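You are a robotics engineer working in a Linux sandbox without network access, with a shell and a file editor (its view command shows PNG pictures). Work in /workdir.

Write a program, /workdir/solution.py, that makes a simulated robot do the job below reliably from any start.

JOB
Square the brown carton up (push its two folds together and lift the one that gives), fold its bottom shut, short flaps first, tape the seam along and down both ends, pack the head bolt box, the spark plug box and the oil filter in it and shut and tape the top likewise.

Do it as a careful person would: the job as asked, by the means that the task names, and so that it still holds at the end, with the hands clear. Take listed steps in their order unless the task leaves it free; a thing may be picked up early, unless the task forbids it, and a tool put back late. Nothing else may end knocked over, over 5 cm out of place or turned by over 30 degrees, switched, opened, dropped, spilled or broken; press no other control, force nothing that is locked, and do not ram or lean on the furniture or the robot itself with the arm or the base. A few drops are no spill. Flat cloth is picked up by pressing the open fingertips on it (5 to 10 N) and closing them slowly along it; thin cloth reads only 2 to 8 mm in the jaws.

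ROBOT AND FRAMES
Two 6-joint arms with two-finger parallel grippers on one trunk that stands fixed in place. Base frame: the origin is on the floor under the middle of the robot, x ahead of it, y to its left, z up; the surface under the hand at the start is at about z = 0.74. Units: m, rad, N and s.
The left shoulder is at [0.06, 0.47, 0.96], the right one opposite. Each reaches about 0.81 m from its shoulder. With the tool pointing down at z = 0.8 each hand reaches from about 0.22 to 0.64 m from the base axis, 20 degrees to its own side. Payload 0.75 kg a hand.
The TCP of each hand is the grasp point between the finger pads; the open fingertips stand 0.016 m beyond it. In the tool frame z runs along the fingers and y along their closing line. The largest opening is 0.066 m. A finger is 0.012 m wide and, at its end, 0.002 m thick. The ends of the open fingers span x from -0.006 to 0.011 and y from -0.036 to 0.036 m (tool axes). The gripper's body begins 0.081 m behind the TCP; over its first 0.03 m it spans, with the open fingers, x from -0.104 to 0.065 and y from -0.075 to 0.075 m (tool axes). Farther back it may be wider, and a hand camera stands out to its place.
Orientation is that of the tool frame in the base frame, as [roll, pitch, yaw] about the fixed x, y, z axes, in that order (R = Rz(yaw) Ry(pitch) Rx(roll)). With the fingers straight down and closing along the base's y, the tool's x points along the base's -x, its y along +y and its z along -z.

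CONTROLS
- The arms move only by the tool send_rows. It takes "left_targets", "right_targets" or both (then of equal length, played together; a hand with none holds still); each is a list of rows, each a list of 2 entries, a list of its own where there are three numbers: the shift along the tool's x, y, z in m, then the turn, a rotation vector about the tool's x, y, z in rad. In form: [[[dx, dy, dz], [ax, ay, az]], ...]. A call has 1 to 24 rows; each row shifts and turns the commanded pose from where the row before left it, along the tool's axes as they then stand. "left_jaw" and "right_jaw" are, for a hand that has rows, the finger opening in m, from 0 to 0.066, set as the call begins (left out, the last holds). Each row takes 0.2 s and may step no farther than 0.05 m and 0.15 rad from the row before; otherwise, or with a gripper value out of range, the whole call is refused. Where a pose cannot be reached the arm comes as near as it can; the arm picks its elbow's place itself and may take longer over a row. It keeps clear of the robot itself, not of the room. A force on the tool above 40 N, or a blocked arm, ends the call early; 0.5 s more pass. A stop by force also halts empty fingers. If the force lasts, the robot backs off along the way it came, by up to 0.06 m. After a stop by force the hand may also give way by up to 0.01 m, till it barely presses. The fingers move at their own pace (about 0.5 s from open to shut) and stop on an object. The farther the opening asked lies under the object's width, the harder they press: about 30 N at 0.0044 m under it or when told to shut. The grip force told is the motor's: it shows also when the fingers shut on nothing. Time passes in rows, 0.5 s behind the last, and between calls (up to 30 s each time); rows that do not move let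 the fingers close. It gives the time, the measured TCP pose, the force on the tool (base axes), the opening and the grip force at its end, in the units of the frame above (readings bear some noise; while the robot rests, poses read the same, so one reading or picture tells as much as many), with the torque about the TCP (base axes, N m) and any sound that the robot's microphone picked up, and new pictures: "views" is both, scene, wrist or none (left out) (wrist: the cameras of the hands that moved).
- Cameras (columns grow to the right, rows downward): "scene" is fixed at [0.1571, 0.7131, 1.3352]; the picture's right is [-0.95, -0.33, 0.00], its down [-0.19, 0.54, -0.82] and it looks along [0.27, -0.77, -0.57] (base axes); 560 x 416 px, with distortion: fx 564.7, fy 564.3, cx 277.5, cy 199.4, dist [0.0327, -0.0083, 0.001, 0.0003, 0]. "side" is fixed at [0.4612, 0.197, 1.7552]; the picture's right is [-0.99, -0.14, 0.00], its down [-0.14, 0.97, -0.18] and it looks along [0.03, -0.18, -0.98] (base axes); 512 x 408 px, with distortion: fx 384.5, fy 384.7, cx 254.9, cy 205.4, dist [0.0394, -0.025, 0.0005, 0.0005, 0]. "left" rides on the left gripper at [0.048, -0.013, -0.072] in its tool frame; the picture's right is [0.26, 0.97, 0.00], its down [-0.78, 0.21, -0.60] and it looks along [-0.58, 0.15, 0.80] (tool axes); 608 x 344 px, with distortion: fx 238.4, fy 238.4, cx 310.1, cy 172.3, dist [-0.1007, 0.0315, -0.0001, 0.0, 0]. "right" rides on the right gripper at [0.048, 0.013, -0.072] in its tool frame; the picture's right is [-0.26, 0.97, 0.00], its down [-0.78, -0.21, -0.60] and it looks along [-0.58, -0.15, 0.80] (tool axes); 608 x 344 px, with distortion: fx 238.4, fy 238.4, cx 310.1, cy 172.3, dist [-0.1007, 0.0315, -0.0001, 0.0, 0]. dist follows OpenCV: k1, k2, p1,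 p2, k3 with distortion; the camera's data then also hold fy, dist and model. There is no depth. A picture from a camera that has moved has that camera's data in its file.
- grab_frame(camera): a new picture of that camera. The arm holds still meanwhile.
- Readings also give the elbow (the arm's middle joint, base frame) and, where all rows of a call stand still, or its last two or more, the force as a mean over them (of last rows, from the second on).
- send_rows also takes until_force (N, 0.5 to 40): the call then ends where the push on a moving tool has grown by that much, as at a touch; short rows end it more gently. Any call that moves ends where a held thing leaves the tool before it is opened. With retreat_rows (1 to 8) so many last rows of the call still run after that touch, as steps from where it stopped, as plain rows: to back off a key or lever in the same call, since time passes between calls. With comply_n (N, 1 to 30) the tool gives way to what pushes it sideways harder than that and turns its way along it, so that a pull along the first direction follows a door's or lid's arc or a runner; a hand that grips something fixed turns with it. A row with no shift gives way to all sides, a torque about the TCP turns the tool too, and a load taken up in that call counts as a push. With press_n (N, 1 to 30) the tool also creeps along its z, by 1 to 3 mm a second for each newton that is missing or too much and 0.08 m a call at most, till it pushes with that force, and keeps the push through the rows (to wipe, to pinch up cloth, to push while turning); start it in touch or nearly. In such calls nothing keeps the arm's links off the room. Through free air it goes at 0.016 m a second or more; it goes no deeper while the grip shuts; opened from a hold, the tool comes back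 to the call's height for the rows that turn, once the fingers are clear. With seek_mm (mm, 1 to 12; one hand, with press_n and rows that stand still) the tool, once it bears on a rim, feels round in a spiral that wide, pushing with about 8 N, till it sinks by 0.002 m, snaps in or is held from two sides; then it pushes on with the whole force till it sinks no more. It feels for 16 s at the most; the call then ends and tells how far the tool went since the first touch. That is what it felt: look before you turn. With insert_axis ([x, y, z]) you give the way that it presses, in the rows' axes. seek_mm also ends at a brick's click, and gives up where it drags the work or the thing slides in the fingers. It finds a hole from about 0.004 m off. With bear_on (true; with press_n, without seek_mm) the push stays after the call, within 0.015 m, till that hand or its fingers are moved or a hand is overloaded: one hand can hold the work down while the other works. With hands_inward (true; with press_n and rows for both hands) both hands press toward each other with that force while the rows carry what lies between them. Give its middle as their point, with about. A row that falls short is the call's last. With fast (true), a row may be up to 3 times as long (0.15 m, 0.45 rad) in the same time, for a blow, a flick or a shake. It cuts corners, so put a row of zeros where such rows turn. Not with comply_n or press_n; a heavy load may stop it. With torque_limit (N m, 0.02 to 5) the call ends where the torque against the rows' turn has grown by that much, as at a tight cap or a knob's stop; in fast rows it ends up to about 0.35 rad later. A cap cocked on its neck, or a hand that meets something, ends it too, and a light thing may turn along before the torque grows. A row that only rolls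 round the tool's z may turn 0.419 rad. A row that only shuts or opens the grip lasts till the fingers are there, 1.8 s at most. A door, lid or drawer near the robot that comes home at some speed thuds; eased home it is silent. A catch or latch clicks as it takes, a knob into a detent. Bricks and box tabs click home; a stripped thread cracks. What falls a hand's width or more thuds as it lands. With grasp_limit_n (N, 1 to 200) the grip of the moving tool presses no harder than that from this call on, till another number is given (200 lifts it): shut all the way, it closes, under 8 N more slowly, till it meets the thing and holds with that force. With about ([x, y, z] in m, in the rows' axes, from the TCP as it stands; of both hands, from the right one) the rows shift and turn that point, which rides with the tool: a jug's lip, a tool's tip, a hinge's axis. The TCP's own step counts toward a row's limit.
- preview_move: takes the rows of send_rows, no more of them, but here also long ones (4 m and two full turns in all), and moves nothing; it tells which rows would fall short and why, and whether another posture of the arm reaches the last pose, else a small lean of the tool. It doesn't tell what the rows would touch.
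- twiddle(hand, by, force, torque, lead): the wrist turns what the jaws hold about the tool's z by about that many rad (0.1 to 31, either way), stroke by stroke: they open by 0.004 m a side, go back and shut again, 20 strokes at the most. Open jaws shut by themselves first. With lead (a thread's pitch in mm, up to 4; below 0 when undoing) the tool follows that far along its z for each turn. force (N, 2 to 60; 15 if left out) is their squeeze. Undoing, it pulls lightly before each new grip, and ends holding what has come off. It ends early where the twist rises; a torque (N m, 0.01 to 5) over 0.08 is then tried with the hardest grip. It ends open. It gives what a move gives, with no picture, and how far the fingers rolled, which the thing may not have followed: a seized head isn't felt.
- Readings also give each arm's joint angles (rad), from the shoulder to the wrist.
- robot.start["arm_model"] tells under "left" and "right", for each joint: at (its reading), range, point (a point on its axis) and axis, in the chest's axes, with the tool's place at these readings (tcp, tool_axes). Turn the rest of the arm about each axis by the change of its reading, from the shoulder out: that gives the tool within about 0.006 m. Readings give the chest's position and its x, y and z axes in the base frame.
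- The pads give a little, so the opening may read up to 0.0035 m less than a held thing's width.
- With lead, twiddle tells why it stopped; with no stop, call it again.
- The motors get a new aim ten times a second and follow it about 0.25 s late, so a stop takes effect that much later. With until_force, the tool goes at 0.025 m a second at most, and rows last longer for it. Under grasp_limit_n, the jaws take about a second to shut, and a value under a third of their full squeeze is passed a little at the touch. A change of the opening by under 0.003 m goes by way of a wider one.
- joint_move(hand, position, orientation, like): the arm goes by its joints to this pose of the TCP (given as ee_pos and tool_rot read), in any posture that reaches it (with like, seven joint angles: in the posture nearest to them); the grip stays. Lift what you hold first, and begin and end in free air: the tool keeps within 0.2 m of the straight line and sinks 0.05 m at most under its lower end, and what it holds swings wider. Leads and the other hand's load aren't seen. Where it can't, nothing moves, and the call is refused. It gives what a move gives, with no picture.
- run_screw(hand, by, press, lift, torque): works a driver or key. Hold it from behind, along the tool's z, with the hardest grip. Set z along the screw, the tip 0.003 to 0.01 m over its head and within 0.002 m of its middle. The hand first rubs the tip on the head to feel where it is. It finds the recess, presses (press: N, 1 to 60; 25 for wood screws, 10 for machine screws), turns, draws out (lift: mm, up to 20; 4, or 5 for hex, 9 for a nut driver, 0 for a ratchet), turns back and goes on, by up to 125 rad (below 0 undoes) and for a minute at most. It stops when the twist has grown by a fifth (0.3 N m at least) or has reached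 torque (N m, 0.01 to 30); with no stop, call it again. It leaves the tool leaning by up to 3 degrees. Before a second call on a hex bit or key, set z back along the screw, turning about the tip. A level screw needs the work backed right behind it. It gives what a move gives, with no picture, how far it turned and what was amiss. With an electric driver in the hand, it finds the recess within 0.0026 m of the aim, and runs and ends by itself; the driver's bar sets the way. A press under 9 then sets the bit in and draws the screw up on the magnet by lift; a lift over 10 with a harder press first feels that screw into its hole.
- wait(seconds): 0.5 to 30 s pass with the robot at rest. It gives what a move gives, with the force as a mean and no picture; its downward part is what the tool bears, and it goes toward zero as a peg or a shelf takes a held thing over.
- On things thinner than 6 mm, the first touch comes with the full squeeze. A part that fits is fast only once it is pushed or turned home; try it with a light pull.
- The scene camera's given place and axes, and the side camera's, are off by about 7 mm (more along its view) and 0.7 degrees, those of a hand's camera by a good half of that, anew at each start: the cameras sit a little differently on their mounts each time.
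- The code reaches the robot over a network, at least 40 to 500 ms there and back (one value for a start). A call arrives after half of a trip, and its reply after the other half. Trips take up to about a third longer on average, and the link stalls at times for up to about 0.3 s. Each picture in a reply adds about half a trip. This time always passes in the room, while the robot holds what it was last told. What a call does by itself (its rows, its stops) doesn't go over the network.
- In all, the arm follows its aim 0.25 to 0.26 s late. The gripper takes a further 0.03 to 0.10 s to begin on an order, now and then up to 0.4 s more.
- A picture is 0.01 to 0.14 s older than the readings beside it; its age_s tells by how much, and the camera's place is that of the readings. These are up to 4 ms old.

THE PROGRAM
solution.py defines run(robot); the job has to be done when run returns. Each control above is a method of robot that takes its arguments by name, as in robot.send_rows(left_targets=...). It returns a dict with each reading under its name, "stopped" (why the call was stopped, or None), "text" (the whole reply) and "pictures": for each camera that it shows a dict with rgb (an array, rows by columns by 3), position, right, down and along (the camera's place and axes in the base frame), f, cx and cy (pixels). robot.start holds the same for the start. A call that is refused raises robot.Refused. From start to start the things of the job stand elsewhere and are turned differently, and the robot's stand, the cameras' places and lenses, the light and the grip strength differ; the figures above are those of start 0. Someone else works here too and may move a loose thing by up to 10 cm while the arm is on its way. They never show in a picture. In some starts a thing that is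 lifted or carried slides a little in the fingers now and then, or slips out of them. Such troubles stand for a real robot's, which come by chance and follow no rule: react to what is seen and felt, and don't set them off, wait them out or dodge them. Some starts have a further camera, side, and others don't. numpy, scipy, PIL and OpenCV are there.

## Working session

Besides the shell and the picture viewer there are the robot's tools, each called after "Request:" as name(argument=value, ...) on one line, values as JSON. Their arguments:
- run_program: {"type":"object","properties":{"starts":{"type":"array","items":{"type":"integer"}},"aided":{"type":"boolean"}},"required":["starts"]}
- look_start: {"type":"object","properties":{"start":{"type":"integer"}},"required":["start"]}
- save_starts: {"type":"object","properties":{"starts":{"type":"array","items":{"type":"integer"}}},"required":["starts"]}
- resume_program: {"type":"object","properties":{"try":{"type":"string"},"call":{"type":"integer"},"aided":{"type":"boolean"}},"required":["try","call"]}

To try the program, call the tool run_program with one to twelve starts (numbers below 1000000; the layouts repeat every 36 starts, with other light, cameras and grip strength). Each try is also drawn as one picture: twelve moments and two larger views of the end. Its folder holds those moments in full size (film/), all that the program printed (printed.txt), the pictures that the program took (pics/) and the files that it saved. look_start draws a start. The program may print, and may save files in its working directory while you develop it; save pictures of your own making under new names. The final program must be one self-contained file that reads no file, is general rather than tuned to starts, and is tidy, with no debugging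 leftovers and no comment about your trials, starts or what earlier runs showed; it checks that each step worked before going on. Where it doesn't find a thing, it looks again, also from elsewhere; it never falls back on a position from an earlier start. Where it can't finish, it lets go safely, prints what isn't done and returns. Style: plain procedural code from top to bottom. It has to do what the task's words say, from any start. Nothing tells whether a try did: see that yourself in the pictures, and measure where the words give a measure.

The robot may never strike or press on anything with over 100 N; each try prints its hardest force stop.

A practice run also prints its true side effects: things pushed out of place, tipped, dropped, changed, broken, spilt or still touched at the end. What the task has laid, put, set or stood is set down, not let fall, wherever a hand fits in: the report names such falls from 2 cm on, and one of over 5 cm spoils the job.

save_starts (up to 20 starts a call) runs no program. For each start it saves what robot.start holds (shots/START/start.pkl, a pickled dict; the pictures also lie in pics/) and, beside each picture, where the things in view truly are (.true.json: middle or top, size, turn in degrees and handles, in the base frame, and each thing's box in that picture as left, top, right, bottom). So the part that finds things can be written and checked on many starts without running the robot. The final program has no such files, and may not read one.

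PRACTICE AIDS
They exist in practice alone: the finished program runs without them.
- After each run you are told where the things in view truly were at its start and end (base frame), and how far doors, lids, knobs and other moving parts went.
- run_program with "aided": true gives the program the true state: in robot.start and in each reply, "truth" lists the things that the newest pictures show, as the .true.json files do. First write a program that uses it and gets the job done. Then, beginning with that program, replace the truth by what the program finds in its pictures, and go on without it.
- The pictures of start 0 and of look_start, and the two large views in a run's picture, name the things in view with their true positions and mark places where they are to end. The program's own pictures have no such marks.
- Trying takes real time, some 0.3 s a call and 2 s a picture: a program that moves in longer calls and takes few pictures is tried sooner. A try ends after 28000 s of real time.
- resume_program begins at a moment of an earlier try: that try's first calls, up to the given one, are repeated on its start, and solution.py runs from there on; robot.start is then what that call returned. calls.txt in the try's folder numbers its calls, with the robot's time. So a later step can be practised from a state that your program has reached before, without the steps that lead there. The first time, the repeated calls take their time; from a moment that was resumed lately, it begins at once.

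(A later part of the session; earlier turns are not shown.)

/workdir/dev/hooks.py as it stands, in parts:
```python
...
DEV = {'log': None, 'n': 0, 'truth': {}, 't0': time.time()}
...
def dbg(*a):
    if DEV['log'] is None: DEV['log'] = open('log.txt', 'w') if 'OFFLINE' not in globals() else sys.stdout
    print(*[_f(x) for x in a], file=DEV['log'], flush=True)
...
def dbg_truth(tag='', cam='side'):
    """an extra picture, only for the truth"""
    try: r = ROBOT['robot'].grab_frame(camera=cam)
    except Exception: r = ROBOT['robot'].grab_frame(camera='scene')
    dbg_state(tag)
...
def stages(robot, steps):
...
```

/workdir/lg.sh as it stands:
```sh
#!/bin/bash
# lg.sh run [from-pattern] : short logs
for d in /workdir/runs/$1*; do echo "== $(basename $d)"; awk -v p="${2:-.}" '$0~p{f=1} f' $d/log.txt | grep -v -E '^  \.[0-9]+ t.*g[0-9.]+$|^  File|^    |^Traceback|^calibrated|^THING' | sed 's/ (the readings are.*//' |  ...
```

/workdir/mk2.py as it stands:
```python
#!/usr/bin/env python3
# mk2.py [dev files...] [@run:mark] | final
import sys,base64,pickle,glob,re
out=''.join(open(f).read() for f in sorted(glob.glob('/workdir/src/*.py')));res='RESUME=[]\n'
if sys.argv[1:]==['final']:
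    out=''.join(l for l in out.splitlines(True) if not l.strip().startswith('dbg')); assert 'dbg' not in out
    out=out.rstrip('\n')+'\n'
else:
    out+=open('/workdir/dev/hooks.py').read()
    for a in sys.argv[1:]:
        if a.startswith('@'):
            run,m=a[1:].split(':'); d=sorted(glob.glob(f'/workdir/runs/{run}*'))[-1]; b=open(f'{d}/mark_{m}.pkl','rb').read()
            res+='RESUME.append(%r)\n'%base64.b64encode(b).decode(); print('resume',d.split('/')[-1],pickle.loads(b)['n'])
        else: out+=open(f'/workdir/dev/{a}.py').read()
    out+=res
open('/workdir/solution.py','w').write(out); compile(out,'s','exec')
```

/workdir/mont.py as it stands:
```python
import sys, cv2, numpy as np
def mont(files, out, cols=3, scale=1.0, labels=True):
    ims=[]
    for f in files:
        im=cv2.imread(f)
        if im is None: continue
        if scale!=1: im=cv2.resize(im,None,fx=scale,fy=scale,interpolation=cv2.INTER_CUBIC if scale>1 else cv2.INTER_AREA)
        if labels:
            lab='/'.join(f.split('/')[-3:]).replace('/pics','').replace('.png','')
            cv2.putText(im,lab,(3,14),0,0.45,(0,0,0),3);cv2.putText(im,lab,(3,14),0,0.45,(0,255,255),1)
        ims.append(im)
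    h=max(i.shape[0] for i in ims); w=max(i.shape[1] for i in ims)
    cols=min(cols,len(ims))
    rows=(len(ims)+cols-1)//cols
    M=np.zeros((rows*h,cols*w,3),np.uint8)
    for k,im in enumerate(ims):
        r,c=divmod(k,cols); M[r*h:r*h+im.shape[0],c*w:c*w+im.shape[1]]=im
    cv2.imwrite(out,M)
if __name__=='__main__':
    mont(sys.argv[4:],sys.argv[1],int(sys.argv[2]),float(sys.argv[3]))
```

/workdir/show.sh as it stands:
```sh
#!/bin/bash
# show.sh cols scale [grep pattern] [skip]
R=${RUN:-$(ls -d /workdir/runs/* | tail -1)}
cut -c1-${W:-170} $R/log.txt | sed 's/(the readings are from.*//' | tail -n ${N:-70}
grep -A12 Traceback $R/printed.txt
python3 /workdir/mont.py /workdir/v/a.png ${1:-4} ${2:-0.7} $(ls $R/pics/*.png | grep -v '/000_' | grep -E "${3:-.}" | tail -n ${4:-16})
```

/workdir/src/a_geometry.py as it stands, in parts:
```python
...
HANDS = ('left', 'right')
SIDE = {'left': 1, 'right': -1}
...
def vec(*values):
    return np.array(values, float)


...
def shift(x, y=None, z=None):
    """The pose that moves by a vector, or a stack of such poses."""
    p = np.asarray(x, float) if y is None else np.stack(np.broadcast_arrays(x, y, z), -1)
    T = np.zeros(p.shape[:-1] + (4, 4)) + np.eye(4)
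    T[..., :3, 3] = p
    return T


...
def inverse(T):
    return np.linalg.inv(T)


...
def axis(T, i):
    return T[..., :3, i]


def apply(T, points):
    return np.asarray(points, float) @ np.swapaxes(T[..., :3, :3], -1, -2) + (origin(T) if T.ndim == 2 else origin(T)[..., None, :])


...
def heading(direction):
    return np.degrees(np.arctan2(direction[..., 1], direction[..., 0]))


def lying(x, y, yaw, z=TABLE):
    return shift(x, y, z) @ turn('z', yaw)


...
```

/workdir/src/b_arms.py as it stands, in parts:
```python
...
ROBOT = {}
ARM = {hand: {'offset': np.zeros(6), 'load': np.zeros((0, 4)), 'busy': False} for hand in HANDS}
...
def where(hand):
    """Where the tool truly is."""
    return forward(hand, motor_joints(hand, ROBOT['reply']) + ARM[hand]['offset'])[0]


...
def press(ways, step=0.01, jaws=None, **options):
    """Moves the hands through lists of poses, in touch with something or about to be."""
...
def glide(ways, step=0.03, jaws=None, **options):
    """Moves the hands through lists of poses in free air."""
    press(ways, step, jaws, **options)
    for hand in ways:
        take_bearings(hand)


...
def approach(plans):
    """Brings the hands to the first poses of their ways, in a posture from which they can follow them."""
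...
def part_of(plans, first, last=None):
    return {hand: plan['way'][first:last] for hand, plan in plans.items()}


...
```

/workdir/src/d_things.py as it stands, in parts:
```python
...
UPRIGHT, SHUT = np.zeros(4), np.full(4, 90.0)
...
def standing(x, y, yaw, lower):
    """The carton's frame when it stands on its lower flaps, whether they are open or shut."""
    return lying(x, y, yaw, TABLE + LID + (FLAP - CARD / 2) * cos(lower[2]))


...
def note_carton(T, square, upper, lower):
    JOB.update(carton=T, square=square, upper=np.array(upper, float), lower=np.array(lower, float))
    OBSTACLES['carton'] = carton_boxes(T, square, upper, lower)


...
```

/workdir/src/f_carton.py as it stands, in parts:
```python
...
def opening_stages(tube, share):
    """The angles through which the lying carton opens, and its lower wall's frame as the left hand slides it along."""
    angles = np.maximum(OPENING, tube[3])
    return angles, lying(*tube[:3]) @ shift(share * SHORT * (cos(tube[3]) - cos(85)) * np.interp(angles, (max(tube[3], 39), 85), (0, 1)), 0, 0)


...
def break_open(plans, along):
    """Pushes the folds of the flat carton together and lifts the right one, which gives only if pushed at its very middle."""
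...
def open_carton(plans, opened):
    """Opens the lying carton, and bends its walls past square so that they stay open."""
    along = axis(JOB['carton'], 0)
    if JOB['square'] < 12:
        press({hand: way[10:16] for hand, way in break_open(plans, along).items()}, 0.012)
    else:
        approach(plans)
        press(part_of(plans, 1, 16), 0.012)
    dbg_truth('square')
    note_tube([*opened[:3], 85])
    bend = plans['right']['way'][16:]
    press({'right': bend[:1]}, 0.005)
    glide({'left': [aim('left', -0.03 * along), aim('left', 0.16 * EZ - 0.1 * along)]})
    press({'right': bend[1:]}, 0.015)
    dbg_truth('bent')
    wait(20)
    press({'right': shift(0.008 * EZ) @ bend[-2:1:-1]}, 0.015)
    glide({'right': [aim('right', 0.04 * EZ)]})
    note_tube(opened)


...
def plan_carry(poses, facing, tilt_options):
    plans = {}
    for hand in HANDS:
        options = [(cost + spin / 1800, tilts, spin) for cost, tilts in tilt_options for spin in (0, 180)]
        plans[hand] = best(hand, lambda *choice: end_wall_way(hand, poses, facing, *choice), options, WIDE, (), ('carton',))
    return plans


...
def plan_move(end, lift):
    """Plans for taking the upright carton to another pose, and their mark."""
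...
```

```bash
cd /workdir; ./lg.sh 063 'MARK survey'
```

```text
== 063_start0
MARK survey 64 real 219 s cpu 10
opening [   0.439   -0.058 -100.35     2.   ] 0.5322
approach {left:(0.7908 (0 64 90)) right:(0.6323 (90))}
CHECK [-2.244 -2.094  0.485] share 0.9478
tip height 0.00618
tip height 0.008964
## squeezed 20 (0.441 -0.045 0.743) -101 1 bB=0 bT=0 bw=168 fB=0 fT=0 lB=0 lT=0 lw=12
## lifted 12 (0.443 -0.043 0.744) -101 1 bB=0 bT=0 bw=150 fB=0 fT=0 lB=0 lT=0 lw=29
## square (0.437 -0.069 0.744) -101 1 bB=0 bT=0 bw=98 fB=0 fT=0 lB=0 lT=0 lw=81 rB=0 rT=0
## bent (0.431 -0.084 0.742) -100 0 bB=0 bT=0 bw=45 fB=0 fT=0 lB=0 lT=0 lw=135 rB=0 rT=0 rw=135
CARTON [   0.429   -0.096 -100.693   92.249] doubt [0.1 0.3 0.1 0.1] share 0.9761 fits 1
##  (0.425 -0.092 0.742) -100 0 bB=0 bT=0 bw=87 fB=0 fT=0 lB=0 lT=0 lw=92 rB=0 rT=0 rw=92
MARK square 104 real 359 s cpu 12
approach {left:(0.5575 ([35.    35.    30.833 26.667 22.5   18.333 14.167 10.    10.    10.   ] 0)) right:(1 ([35.    35.    32.833 30.667 28.5   26.3
CHECK [0.239 0.015 1.218] share 0.8045
gripped 0.01015 0.0057
## carried (0.357 -0.074 0.886) -102 97 bB=0 bT=0 bw=88 fB=0 fT=0 lB=0 lT=0 lw=91 rB=0 rT=0 rw=91
CARTON [   0.437   -0.092 -101.651   90.607   -0.09    -1.462   -1.198    0.543] doubt [0.2 0.3 0.1 0.2 0.8 0.9 0.4 0.3] share 0.9381 fits 1
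##  (0.357 -0.075 0.866) -101 90 bB=0 bw=88 fB=0 fT=0 lB=0 lT=0 lw=91 rB=0 rT=0 rw=91
MARK stand 126 real 426 s cpu 13
place [  0.39  -0.17 -42.  ] 0.9827 2
approach {left:(1 (56 0)) right:(1 (50 0))}
CHECK [ 0.346 -1.039 -0.103] share 0.7952
gripped 0.008673 0.005274
## carried (0.331 -0.229 0.866) -21 90 bB=0 bT=0 bw=110 fB=0 fT=0 lB=0 lT=0 lw=69 rB=0 rT=0 rw=69
CARTON [  0.386  -0.177 -21.395  67.665   5.908   0.342  -0.747  -1.527] doubt [0.3 0.3 0.1 0.3 1.5 0.3 0.5 0.3] share 0.9049 fits 1
##  (0.332 -0.23 0.866) -21 90 bB=0 bT=0 bw=111 fB=0 fT=0 lB=0 lT=0 lw=68 rB=0 rT=0 rw=68
place [  0.39  -0.19 -42.  ] -1.295 1214
approach {left:(1 (40 0)) right:(-1.295 (56 0))}
RuntimeError: it is out of reach or hemmed in

== 063_start21
MARK survey 70 real 268 s cpu 12
opening [  0.459  -0.216 -98.5     2.   ] -1.57
drag [  0.459  -0.216 -98.5  ] 0.4995 [  0.347  -0.18  -94.   ]
approach {left:(0.284 (-0.11 35 72 90)) right:(0.781 (-0.04 0 72 90))}
CHECK [ 0.34  -0.241  0.076] share 0.8111
CARTON [  0.349  -0.182 -93.583   2.035] doubt [0.2 0.1 0.1 0.1] share 1 fits 1
##  (0.355 -0.176 0.742) -93 0 bB=0 bw=178 fB=0 fT=0 lB=0 lT=0 lw=2 rB=0 rT=0 rw=2
opening [  0.349  -0.182 -93.583   2.035] 0.5019
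approach {left:(0.5019 (15 64 90)) right:(1 (90))}
CHECK [-0.075 -2.184  0.159] share 0.8698
tip height 0.007737
## squeezed 19 (0.365 -0.169 0.742) -94 0 bB=0 bT=0 bw=166 fB=0 fT=0 lB=0 lT=0 lw=13 rB=0 rT=0 rw=13
## lifted 13 (0.365 -0.169 0.742) -94 0 bB=0 bT=0 bw=151 fB=0 fT=0 lB=0 lT=0 lw=28 rB=0 rT=0 rw=28
  .113 t267 l [ 0.369 -0.07   0.757] e[19 54  1] r[17  3  1] F[-1  1  1] g0.0 r [ 0.34  -0.373  0.885] e[  1 -35 -27] r[-1  0 -1] F[ 2 -2  5] g66.0 st
RuntimeError: a move was cut short: stopped in row 7 (left hand): the force on the tool passed its limit at 40 N

== 063_start34
MARK survey 62 real 216 s cpu 11
opening [   0.408   -0.113 -118.735    2.   ] -1.438
drag [   0.408   -0.113 -118.735] 0.7908 [  0.379  -0.08  -86.   ]
approach {left:(1 (-0.08 0 72 -90)) right:(0.9716 (0.04 0 88 90))}
CHECK [-0.526 -1.576  0.019] share 0.9251
CARTON [  0.378  -0.081 -85.991   1.876] doubt [0.1 0.1 0.1 0.1] share 1 fits 1
##  (0.374 -0.079 0.742) -86 0 bB=0 bT=0 bw=178 fB=0 fT=0 lB=0 lT=0 lw=2
opening [  0.378  -0.081 -85.991   1.876] 0.7908
approach {left:(0.7908 (0 64 90)) right:(1 (90))}
CHECK [ 1.723 -0.864  0.022] share 0.956
tip height 0.00975
tip height 0.006239
tip height 0.00885
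## squeezed 26 (0.381 -0.077 0.742) -86 0 bB=0 bT=0 bw=166 fB=0 fT=0 lB=0 lT=0 lw=13 rB=0 rT=0
## lifted 18 (0.383 -0.075 0.742) -86 0 bB=0 bT=0 bw=149 fB=0 fT=0 lB=0 lT=0 lw=30 rB=0 rT=0
  .112 t206 l [0.374 0.034 0.757] e[-2 91  1] r[19  2  0] F[ 2 -4  3] g0.0 r [ 0.398 -0.278  0.878] e[  7  -7 -36] r[-1 -2 -1] F[ 0 -2  3] g66.1 stopp
RuntimeError: a move was cut short: stopped in row 5 (left hand): the force on the tool passed its limit at 40 N
```

```bash
cd /workdir; d=runs/063_start0; awk '/MARK square/{f=1} f' $d/log.txt | grep -E '^  \.|^##' | cut -c1-190 | head -40; ls $d/pics | grep png | tail -14 | tr '\n' ' '
```

```text
  .105 t223 r [ 0.471 -0.288  0.938] e[-1  1  0] r[0 0 0] F[ 9  6 -2] g66.0
  .107 t226 r [ 0.475 -0.258  0.967] e[-1 -2 -5] r[-1  0  0] F[6 2 2] g66.0
  .108 t228 r [ 0.391 -0.252  0.912] e[-1  2 -4] r[0 1 0] F[2 2 4] g66.0
  .109 t232 l [0.453 0.072 0.917] e[-1  1  0] r[0 0 0] F[ 2 -1  3] g66.0
  .110 t234 l [0.452 0.057 0.847] e[ 0 -2  1] r[0 0 0] F[-7  5  4] g66.0 r [ 0.396 -0.242  0.846] e[ 0 -1 -1] r[0 0 0] F[-6 -4  6] g66.0
  .114 t235 l [0.449 0.043 0.845] e[ 0  1 -1] r[0 0 0] F[-7  6  3] g66.0 r [ 0.398 -0.226  0.846] e[ 0  0 -1] r[-1  0  0] F[-6 -4  5] g66.0
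  .115 t236 l [0.454 0.037 0.846] e[ 8  9 -1] r[0 0 1] F[-6 16  7] g65.7 r [ 0.404 -0.217  0.847] e[ 3 -6  0] r[ 0  0 -1] F[-11 -15  10] g65.7
  .116 t242 l [0.484 0.034 0.89 ] e[ 9 11 10] r[0 0 1] F[-11  13   3] g66.0 r [ 0.433 -0.224  0.893] e[ 2 -6 10] r[0 0 0] F[-11 -10   3] g66.0
  .117 t243 l [0.484 0.034 0.877] e[ 9 11 -3] r[0 0 1] F[-11  15   4] g66.0 r [ 0.433 -0.223  0.88 ] e[ 2 -6 -3] r[0 0 0] F[-11 -10   4] g66.0
## carried (0.357 -0.074 0.886) -102 97 bB=0 bT=0 bw=88 fB=0 fT=0 lB=0 lT=0 lw=91 rB=0 rT=0 rw=91
  .119 t244 l [0.485 0.034 0.867] e[10 11  0] r[0 0 1] F[-12  15   6] g66.0 r [ 0.434 -0.224  0.869] e[ 2 -6  0] r[ 0  0 -1] F[-11 -10   6] g66.0
  .120 t245 l [0.48  0.051 0.869] e[0 0 2] r[0 0 0] F[13 -8 -7] g66.0 r [ 0.427 -0.245  0.872] e[0 1 3] r[1 0 0] F[10  3 -8] g66.0
  .121 t246 l [0.484 0.066 0.92 ] e[1 0 3] r[0 0 0] F[12 -6 -6] g66.0 r [ 0.424 -0.261  0.922] e[0 0 2] r[1 0 0] F[10  2 -5] g66.0
  .122 t251 l [0.406 0.072 1.064] e[-1  1 -2] r[1 0 0] F[ 2 -2  5] g66.0
  .124 t256 r [ 0.422 -0.273  1.051] e[-1 -1 -1] r[ 0 -1  1] F[-8 -3 -2] g66.0
##  (0.357 -0.075 0.866) -101 90 bB=0 bw=88 fB=0 fT=0 lB=0 lT=0 lw=91 rB=0 rT=0 rw=91
  .127 t262 l [0.596 0.014 1.193] e[ 2  0 -4] r[0 1 0] F[-1  1  1] g66.0
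  .129 t265 l [0.641 0.076 1.101] e[  4  -1 -29] r[2 2 0] F[-6  5  0] g66.0
  .130 t270 l [0.471 0.067 0.958] e[ 1 -1  1] r[ 0 -1  0] F[-1  0  3] g66.0
  .131 t273 r [ 0.551 -0.3    1.107] e[ 1 -2 -2] r[0 0 0] F[-1  1  2] g66.0
  .133 t276 r [ 0.535 -0.362  1.02 ] e[ -1  -2 -12] r[-1  1  0] F[1 1 3] g66.0
  .134 t279 r [ 0.404 -0.253  0.957] e[0 0 0] r[0 0 0] F[1 1 4] g66.0
  .135 t281 l [0.468 0.054 0.891] e[ 1 -1  3] r[0 0 0] F[ 3 -1  3] g66.0 r [ 0.407 -0.238  0.888] e[0 1 1] r[0 0 0] F[2 0 4] g66.0
  .139 t282 l [0.464 0.039 0.886] e[ 0  0 -1] r[0 0 0] F[-12   8   0] g66.0 r [ 0.409 -0.225  0.885] e[-1 -1 -2] r[0 0 0] F[-8 -4  0] g66.0
  .140 t284 l [0.467 0.033 0.884] e[ 6  8 -4] r[1 0 0] F[-12  16   0] g66.0 r [ 0.415 -0.215  0.884] e[ 2 -6 -3] r[0 0 0] F[-11 -13   2] g66.0
  .141 t287 l [ 0.302 -0.09   0.898] e[ 0  1 -1] r[ 1 -1  0] F[-4 14 -1] g66.0 r [ 0.48  -0.249  0.895] e[ 1  1 -3] r[0 0 0] F[-16  -5   0] g66.0
## carried (0.331 -0.229 0.866) -21 90 bB=0 bT=0 bw=110 fB=0 fT=0 lB=0 lT=0 lw=69 rB=0 rT=0 rw=69
  .143 t288 l [ 0.301 -0.091  0.885] e[ 0  0 -1] r[ 1 -1  0] F[ 1 -3  4] g66.0 r [ 0.479 -0.25   0.883] e[ 0  1 -2] r[0 0 0] F[ 4 -1  4] g66.0
  .144 t290 l [ 0.282 -0.071  0.887] e[1 0 1] r[ 0 -1  0] F[  3 -14  -2] g66.0 r [ 0.5   -0.269  0.882] e[ 0  1 -4] r[0 1 0] F[-18  -3   0] g66.0
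  .145 t291 l [ 0.27  -0.061  0.938] e[1 0 1] r[ 0 -1  0] F[ 1  0 -6] g66.0 r [ 0.513 -0.279  0.929] e[ 1  1 -6] r[0 1 0] F[-18  -4  -2] g66.0
  .146 t293 l [ 0.288 -0.041  1.064] e[ 0 -1 -2] r[0 0 0] F[-5 10 -5] g66.0
  .148 t297 r [ 0.472 -0.212  1.116] e[-2  1  5] r[-1 -1  0] F[-6 -5 -2] g66.0
##  (0.332 -0.23 0.866) -21 90 bB=0 bT=0 bw=111 fB=0 fT=0 lB=0 lT=0 lw=68 rB=0 rT=0 rw=68
138_left.png 139_right.png 140_scene.png 145_side.png 151_left.png 153_right.png 154_scene.png 165_left.png 166_right.png 167_scene.png 171_side.png 176_left.png 179_right.png 180_scene.png 
```

```bash
cd /workdir; d=runs/063_start0; ls $d/film; python3 mont.py v/a.png 3 1 $d/pics/145_side.png $d/film/*1[01]*.png $d/pics/140_scene.png
```

```text
00_0s.png
01_13s.png
02_43s.png
03_65s.png
04_90s.png
05_107s.png
06_134s.png
07_162s.png
08_211s.png
09_234s.png
10_281s.png
11_297s.png
```

View /workdir/v/a.png

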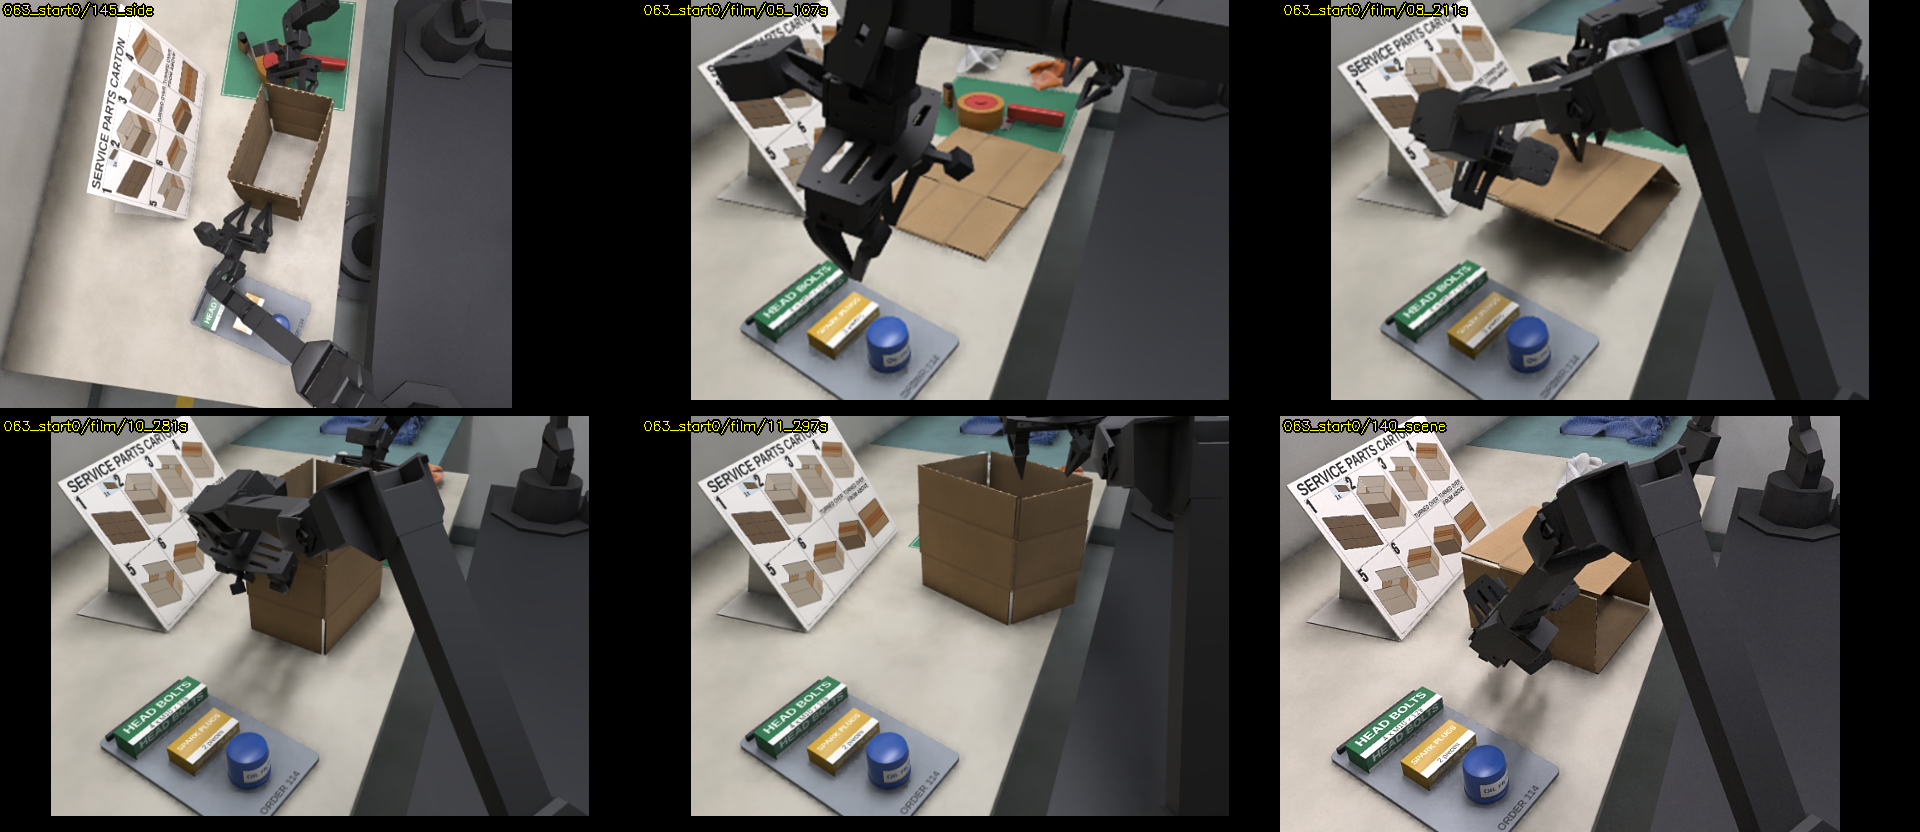

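```bash
cd /workdir; python3 - <<'EOF'
p='src/f_carton.py'; s=open(p).read()
s=s.replace("np.interp(angles, (max(tube[3], 39), 85), (0, 1))","np.interp(angles, (66, 85), (0, 1))")
s=s.replace("""        press({hand: way[10:16] for hand, way in break_open(plans, along).items()}, 0.012)
    else:
        approach(plans)
        press(part_of(plans, 1, 16), 0.012)
""","""        ways = break_open(plans, along)
    else:
        approach(plans)
        press(part_of(plans, 1, 10), 0.012)
        ways = part_of(plans, 0)
    press({hand: way[10:14] for hand, way in ways.items()}, 0.012)
    press({hand: way[14:16] for hand, way in ways.items()}, 0.006)
""")
open(p,'w').write(s)
EOF
cat > dev/x1.py <<'EOF'
def test():
    plans=plan_move(standing(0.39,-0.17,-42,UPRIGHT),0.012)[0]
    approach(plans); glide(part_of(plans, 1, 2), 0.02); glide(part_of(plans, 2, 3), 0.01); press(part_of(plans, 3, 4), 0.004); dbg_truth('grip')
    for k in range(4,11):
        press(part_of(plans,k,k+1),0.02); dbg_truth(k); t=DEV['fresh']
        dbg('   walls in tools',[np.round(1000*apply(inverse(where(h)),t['brown carton %s wall'%h]['centre'])) for h in HANDS if 'brown carton %s wall'%h in t],np.degrees(ARM['left']['q']).round())
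def run(robot): stages(robot,[('stand',0),('test',test)])
EOF
./mk2.py x1 @063_start0:stand
```

```text
resume 063_start0 126
```

Request:
resume_program(try="063_start0", call=126, aided=true)

```text
start 0: the program ran to its end; ended at 291 s after 26 calls; force stops 0; side effects: parts carton right is still touched; parts carton left is still touched; picture: runs/064_start0/film.png
truly, at the start (base frame, m): brown carton middle [0.434, -0.055, 0.742], turned -100.0 degrees; head bolt box middle [0.543, 0.262, 0.763], turned -105.0 degrees; brown carton inside top [0.39, -0.047, 0.818], turned -100.0 degrees; spark plug box middle [0.465, 0.282, 0.761], turned -105.0 degrees; oil filter middle [0.389, 0.302, 0.775], turned -105.0 degrees; order board middle [0.46, 0.283, 0.749], turned -105.0 degrees; brown carton back bottom flap middle [0.321, -0.187, 0.751], turned to 0.0 degrees (shut 90.0, open 0.0); brown carton front bottom flap middle [0.346, -0.039, 0.742], turned to 0.0 degrees (shut 90.0, open 0.0); brown carton left bottom flap middle [0.356, -0.005, 0.748], turned to 0.0 degrees (shut 90.0, open 0.0); brown carton back wall middle [0.408, -0.202, 0.751], turned to 178.0 degrees (shut 90.0, open 0.0); brown carton left wall middle [0.44, -0.02, 0.748], turned to 2.0 degrees (shut 90.0, open 0.0); brown carton back top flap middle [0.496, -0.217, 0.751], turned to 0.0 degrees (shut 90.0, open 0.0); brown carton left top flap middle [0.524, -0.035, 0.748], turned to 0.0 degrees (shut 90.0, open 0.0); brown carton front top flap middle [0.521, -0.07, 0.742], turned to 0.0 degrees (shut 90.0, open 0.0)
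truly, at the end (base frame, m): brown carton middle [0.331, -0.229, 0.866], turned -22.0 degrees; head bolt box middle [0.543, 0.262, 0.763], turned -105.0 degrees; brown carton inside top [0.36, -0.158, 0.911], turned -22.0 degrees; spark plug box middle [0.465, 0.282, 0.761], turned -105.0 degrees; oil filter middle [0.389, 0.302, 0.775], turned -105.0 degrees; brown carton right wall middle [0.486, -0.214, 0.866], turned to 69.6 degrees (shut 90.0, open 0.0); brown carton left wall middle [0.279, -0.13, 0.866], turned to 69.6 degrees (shut 90.0, open 0.0); brown carton right bottom flap middle [0.486, -0.214, 0.951], turned to 0.0 degrees (shut 90.0, open 0.0); brown carton left bottom flap middle [0.279, -0.13, 0.951], turned to -0.0 degrees (shut 90.0, open 0.0); brown carton right top flap middle [0.486, -0.214, 0.782], turned to 0.0 degrees (shut 90.0, open 0.0); brown carton left top flap middle [0.279, -0.13, 0.782], turned to -0.0 degrees (shut 90.0, open 0.0); brown carton back wall middle [0.433, -0.115, 0.866], turned to 110.4 degrees (shut 90.0, open 0.0); brown carton back bottom flap middle [0.433, -0.115, 0.955], turned to 0.0 degrees (shut 90.0, open 0.0); brown carton front bottom flap middle [0.331, -0.229, 0.955], turned to 0.1 degrees (shut 90.0, open 0.0); brown carton back top flap middle [0.433, -0.115, 0.778], turned to 0.8 degrees (shut 90.0, open 0.0); brown carton front top flap middle [0.331, -0.229, 0.778], turned to 0.4 degrees (shut 90.0, open 0.0)
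truly, parts that move: brown carton back bottom flap turns from 90 (shut) to 0 (open) degrees: 0 at the start, 0 to 0 on the way, 0 at the end; brown carton front bottom flap turns from 90 (shut) to 0 (open) degrees: 0 at the start, 0 to 0.1 on the way, 0.1 at the end; brown carton left bottom flap turns from 90 (shut) to 0 (open) degrees: 0 at the start, 0 to 0 on the way, -0 at the end; brown carton back wall turns from 90 (shut) to 0 (open) degrees: 178 at the start, 45 to 178 on the way, 110.4 at the end; brown carton left wall turns from 90 (shut) to 0 (open) degrees: 2 at the start, 2 to 135 on the way, 69.6 at the end; brown carton back top flap turns from 90 (shut) to 0 (open) degrees: 0 at the start, 0 to 1.2 on the way, 0.8 at the end; brown carton left top flap turns from 90 (shut) to 0 (open) degrees: 0 at the start, 0 to 0 on the way, -0 at the end; brown carton front top flap turns from 90 (shut) to 0 (open) degrees: 0 at the start, 0 to 0.4 on the way, 0.4 at the end
```

```bash
cd /workdir; awk '/grip/{f=1} f' runs/064*/log.txt | sed 's/ [blfr][BT]=[-0-9]*//g' | cut -c1-170; ./show.sh 4 0.8 side 8 >/dev/null
```

```text
## grip (0.359 -0.071 0.866) -101 90 bw=90 lw=89 rw=89
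  .139 t283 l [0.468 0.033 0.896] e[ 7  8 -3] r[ 1 -1  0] F[-1  7 -6] g66.0 r [ 0.414 -0.215  0.894] e[ 1 -6 -4] r[-1  0  0] F[-2 -8 -7] g66.0
## 4 (0.359 -0.071 0.866) -101 90 bw=90 lw=89 rw=89
   walls in tools ([  7. -10.  31.] [ 4.  5. 33.]) [ 38.  43.  61.  34.  64. -75.]
  .141 t285 l [0.439 0.021 0.899] e[7 7 0] r[ 1 -1  0] F[13 -4 -2] g66.0 r [ 0.427 -0.231  0.896] e[ 2 -7 -2] r[-1  0  0] F[-11  -9   0] g66.0
## 5 (0.349 -0.099 0.866) -91 90 bw=90 lw=89 rw=89
   walls in tools ([  9. -12.  33.] [ 4.  3. 35.]) [ 42.  37.  73.  33.  52. -66.]
  .143 t286 l [0.409 0.006 0.898] e[ 4  6 -1] r[ 1 -1 -1] F[10 -3 -2] g66.0 r [ 0.442 -0.244  0.896] e[ 3 -8 -3] r[0 0 0] F[-11  -8   0] g66.0
## 6 (0.342 -0.127 0.866) -80 90 bw=92 lw=88 rw=88
   walls in tools ([ 10. -12.  32.] [ 4.  1. 35.]) [ 48.  32.  81.  28.  41. -51.]
  .145 t287 l [ 0.377 -0.016  0.901] e[0 1 1] r[ 0 -1  0] F[ 9 -9 -2] g66.0 r [ 0.454 -0.25   0.897] e[ 2 -5 -2] r[0 0 0] F[-11  -4   0] g66.0
## 7 (0.324 -0.158 0.866) -57 90 bw=105 lw=74 rw=74
   walls in tools ([ 11. -47.  34.] [  5. -11.  36.]) [ 54.  30.  85.  18.  34. -31.]
  .147 t288 l [ 0.35  -0.038  0.9  ] e[0 1 0] r[ 0 -1  0] F[-5 10  2] g66.0 r [ 0.463 -0.251  0.897] e[ 1 -1 -1] r[0 0 0] F[-11  -3   0] g66.0
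## 8 (0.323 -0.184 0.866) -43 90 bw=109 lw=70 rw=70
   walls in tools ([ 10. -52.  33.] [  5. -21.  36.]) [60. 30. 85.  2. 31. -3.]
  .149 t289 l [ 0.325 -0.063  0.899] e[ 0  0 -1] r[ 1 -1  0] F[-5 12  0] g66.0 r [ 0.473 -0.251  0.895] e[ 1  0 -3] r[0 0 0] F[-13  -4   0] g66.0
## 9 (0.326 -0.209 0.866) -32 90 bw=110 lw=69 rw=69
   walls in tools ([  9. -51.  32.] [  4. -26.  35.]) [ 66.  32.  81. -14.  35.  24.]
  .151 t290 l [ 0.301 -0.09   0.898] e[-1  1 -2] r[ 1 -1  0] F[-4 14  0] g66.0 r [ 0.479 -0.25   0.895] e[ 0  0 -4] r[0 1 0] F[-16  -4  -1] g66.0
## 10 (0.331 -0.229 0.866) -22 90 bw=110 lw=69 rw=69
   walls in tools ([  8. -45.  31.] [  4. -32.  34.]) [ 72.  37.  73. -24.  43.  44.]
MARK test 152 real 346 s cpu 1
```

```bash
cd /workdir; cat > dev/x1.py <<'EOF'
def test():
    for dip,more in ((56,0),(56,0.008),(42,0),(30,0),(15,0)):
        t=DEV['truth']; a,b=[vec(*t['brown carton %s wall'%h]['centre']) for h in HANDS]; T=lying(*((a+b)/2)[:2],heading(b-a),0.866); note_carton(T,90,UPRIGHT,UPRIGHT)
        poses=shift(0,0,np.array([0,0.03,0])+0.008)@T
        plans=plan_carry(poses,0,[(0,dip)])
        for h in HANDS: plans[h]['way'][3:6]=shift(SIDE[h]*more*axis(T,0))@plans[h]['way'][3:6]
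        approach(plans); glide(part_of(plans, 1, 2), 0.02); glide(part_of(plans, 2, 3), 0.01); press(part_of(plans, 3, 4), 0.004)
        press(part_of(plans,4,5),0.01); dbg_truth('dip %d more %.3f'%(dip,more)); dbg('   M',ROBOT['reply']['left_wrist_torque'],ROBOT['reply']['right_wrist_torque'])
        press(part_of(plans,5,7),0.01); dbg_truth()
def run(robot): stages(robot,[('stand',0),('test',test)])
EOF
./mk2.py x1 @063_start0:stand
```

```text
resume 063_start0 126
```

Request:
resume_program(try="063_start0", call=126, aided=true)

```text
start 0: the program ran to its end; ended at 334 s after 55 calls; force stops 0; side effects: none; picture: runs/065_start0/film.png
truly, at the start (base frame, m): brown carton middle [0.434, -0.055, 0.742], turned -100.0 degrees; head bolt box middle [0.543, 0.262, 0.763], turned -105.0 degrees; brown carton inside top [0.39, -0.047, 0.818], turned -100.0 degrees; spark plug box middle [0.465, 0.282, 0.761], turned -105.0 degrees; oil filter middle [0.389, 0.302, 0.775], turned -105.0 degrees; order board middle [0.46, 0.283, 0.749], turned -105.0 degrees; brown carton back bottom flap middle [0.321, -0.187, 0.751], turned to 0.0 degrees (shut 90.0, open 0.0); brown carton front bottom flap middle [0.346, -0.039, 0.742], turned to 0.0 degrees (shut 90.0, open 0.0); brown carton left bottom flap middle [0.356, -0.005, 0.748], turned to 0.0 degrees (shut 90.0, open 0.0); brown carton back wall middle [0.408, -0.202, 0.751], turned to 178.0 degrees (shut 90.0, open 0.0); brown carton left wall middle [0.44, -0.02, 0.748], turned to 2.0 degrees (shut 90.0, open 0.0); brown carton back top flap middle [0.496, -0.217, 0.751], turned to 0.0 degrees (shut 90.0, open 0.0); brown carton left top flap middle [0.524, -0.035, 0.748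], turned to 0.0 degrees (shut 90.0, open 0.0); brown carton front top flap middle [0.521, -0.07, 0.742], turned to 0.0 degrees (shut 90.0, open 0.0)
truly, at the end (base frame, m): brown carton middle [0.344, -0.107, 0.866], turned -62.0 degrees; head bolt box middle [0.543, 0.262, 0.763], turned -105.0 degrees; brown carton inside top [0.412, -0.071, 0.911], turned -62.0 degrees; spark plug box middle [0.465, 0.282, 0.761], turned -105.0 degrees; oil filter middle [0.389, 0.302, 0.775], turned -105.0 degrees; brown carton right wall middle [0.465, -0.172, 0.866], turned to 87.9 degrees (shut 90.0, open 0.0); brown carton left wall middle [0.36, 0.025, 0.866], turned to 87.9 degrees (shut 90.0, open 0.0); brown carton left bottom flap middle [0.36, 0.025, 0.951], turned to -0.0 degrees (shut 90.0, open 0.0); brown carton right bottom flap middle [0.465, -0.172, 0.951], turned to 0.0 degrees (shut 90.0, open 0.0); brown carton right top flap middle [0.465, -0.172, 0.782], turned to 0.0 degrees (shut 90.0, open 0.0); brown carton left top flap middle [0.36, 0.025, 0.782], turned to -0.0 degrees (shut 90.0, open 0.0); brown carton back wall middle [0.482, -0.04, 0.866], turned to 92.1 degrees (shut 90.0, open 0.0); brown carton back bottom flap middle [0.482, -0.04, 0.955], turned to 0.0 degrees (shut 90.0, open 0.0); brown carton front bottom flap middle [0.344, -0.107, 0.955], turned to 0.1 degrees (shut 90.0, open 0.0); brown carton back top flap middle [0.481, -0.04, 0.778], turned to 1.5 degrees (shut 90.0, open 0.0); brown carton front top flap middle [0.344, -0.107, 0.778], turned to 0.1 degrees (shut 90.0, open 0.0)
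truly, parts that move: brown carton back bottom flap turns from 90 (shut) to 0 (open) degrees: 0 at the start, 0 to 0 on the way, 0 at the end; brown carton front bottom flap turns from 90 (shut) to 0 (open) degrees: 0 at the start, 0 to 0.1 on the way, 0.1 at the end; brown carton left bottom flap turns from 90 (shut) to 0 (open) degrees: 0 at the start, 0 to 0 on the way, -0 at the end; brown carton back wall turns from 90 (shut) to 0 (open) degrees: 178 at the start, 88.7 to 178 on the way, 92.1 at the end; brown carton left wall turns from 90 (shut) to 0 (open) degrees: 2 at the start, 2 to 91.3 on the way, 87.9 at the end; brown carton back top flap turns from 90 (shut) to 0 (open) degrees: 0 at the start, 0 to 1.5 on the way, 1.5 at the end; brown carton left top flap turns from 90 (shut) to 0 (open) degrees: 0 at the start, 0 to 0 on the way, -0 at the end; brown carton front top flap turns from 90 (shut) to 0 (open) degrees: 0 at the start, 0 to 0.4 on the way, 0.1 at the end
```

```bash
cd /workdir; grep -B1 -A1 '## dip' runs/065*/log.txt | sed 's/ [blfr][BT]=[-0-9]*//g' | cut -c1-170; tail -3 runs/065*/log.txt | cut -c1-150
```

```text
  .132 t268 l [0.463 0.037 0.916] e[ 6  8 -1] r[ 0 -1  0] F[ 0  5 -6] g66.0 r [ 0.41  -0.21   0.915] e[ 1 -5 -3] r[-1  0  0] F[-1 -6 -7] g66.0
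## dip 56 more 0.000 (0.359 -0.069 0.866) -100 90 bw=91 lw=88 rw=88
   M (-0.14 -0.15 -0.04) (0 -0.11 0.01)
--
  .141 t279 l [0.444 0.028 0.92 ] e[1 0 2] r[0 0 0] F[-1  0 -6] g66.0 r [ 0.423 -0.195  0.917] e[ 0 -1  0] r[0 0 0] F[-1 -1 -7] g66.0
## dip 56 more 0.008 (0.338 -0.073 0.866) -64 90 bw=120 lw=59 rw=59
   M (-0.15 -0.16 0.13) (0.08 -0.19 -0.13)
--
  .154 t302 l [0.363 0.033 0.911] e[-2  3 -4] r[ 1  0 -1] F[-4  6 -4] g66.0 r [ 0.473 -0.199  0.913] e[  5 -10  -1] r[ 0 -1 -1] F[ 2 -8 -7] g66.0
## dip 42 more 0.000 (0.347 -0.111 0.899) -64 97 bw=91 lw=88 rw=88
   M (-0.01 -0.08 0.06) (-0.02 -0.26 -0.04)
--
  .169 t322 l [0.362 0.037 0.907] e[-1  3 -5] r[1 0 0] F[-4  9 -8] g66.0 r [ 0.476 -0.197  0.909] e[  6 -11  -3] r[-1 -1 -1] F[ 2 -8 -6] g66.0
## dip 30 more 0.000 (0.347 -0.11 0.895) -63 94 bw=90 lw=89 rw=89
   M (-0.21 -0.03 -0.32) (0 -0.16 0.04)
--
  .178 t332 l [0.357 0.037 0.904] e[-3  2 -5] r[1 0 0] F[ 1  3 -8] g66.0 r [ 0.477 -0.196  0.906] e[  7 -13  -2] r[ 0  0 -2] F[18 -6 -6] g66.0
## dip 15 more 0.000 (0.345 -0.11 0.894) -62 92 bw=91 lw=88 rw=88
   M (-0.25 -0.08 -0.38) (-0.21 -0.17 0.26)
  .180 t334 l [0.347 0.06  0.882] e[ 0 -1  4] r[0 0 0] F[ 5 -7 -6] g66.0 r [ 0.481 -0.209  0.876] e[-1  0 -2] r[0 0 0] F[-14  -2   3] g66.0
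##  (0.344 -0.107 0.866) -62 90 bB=0 bT=1 bw=92 fB=0 fT=0 lB=0 lT=0 lw=87 rB=0 rT=0 rw=87
MARK test 181 real 81 s cpu 2
```

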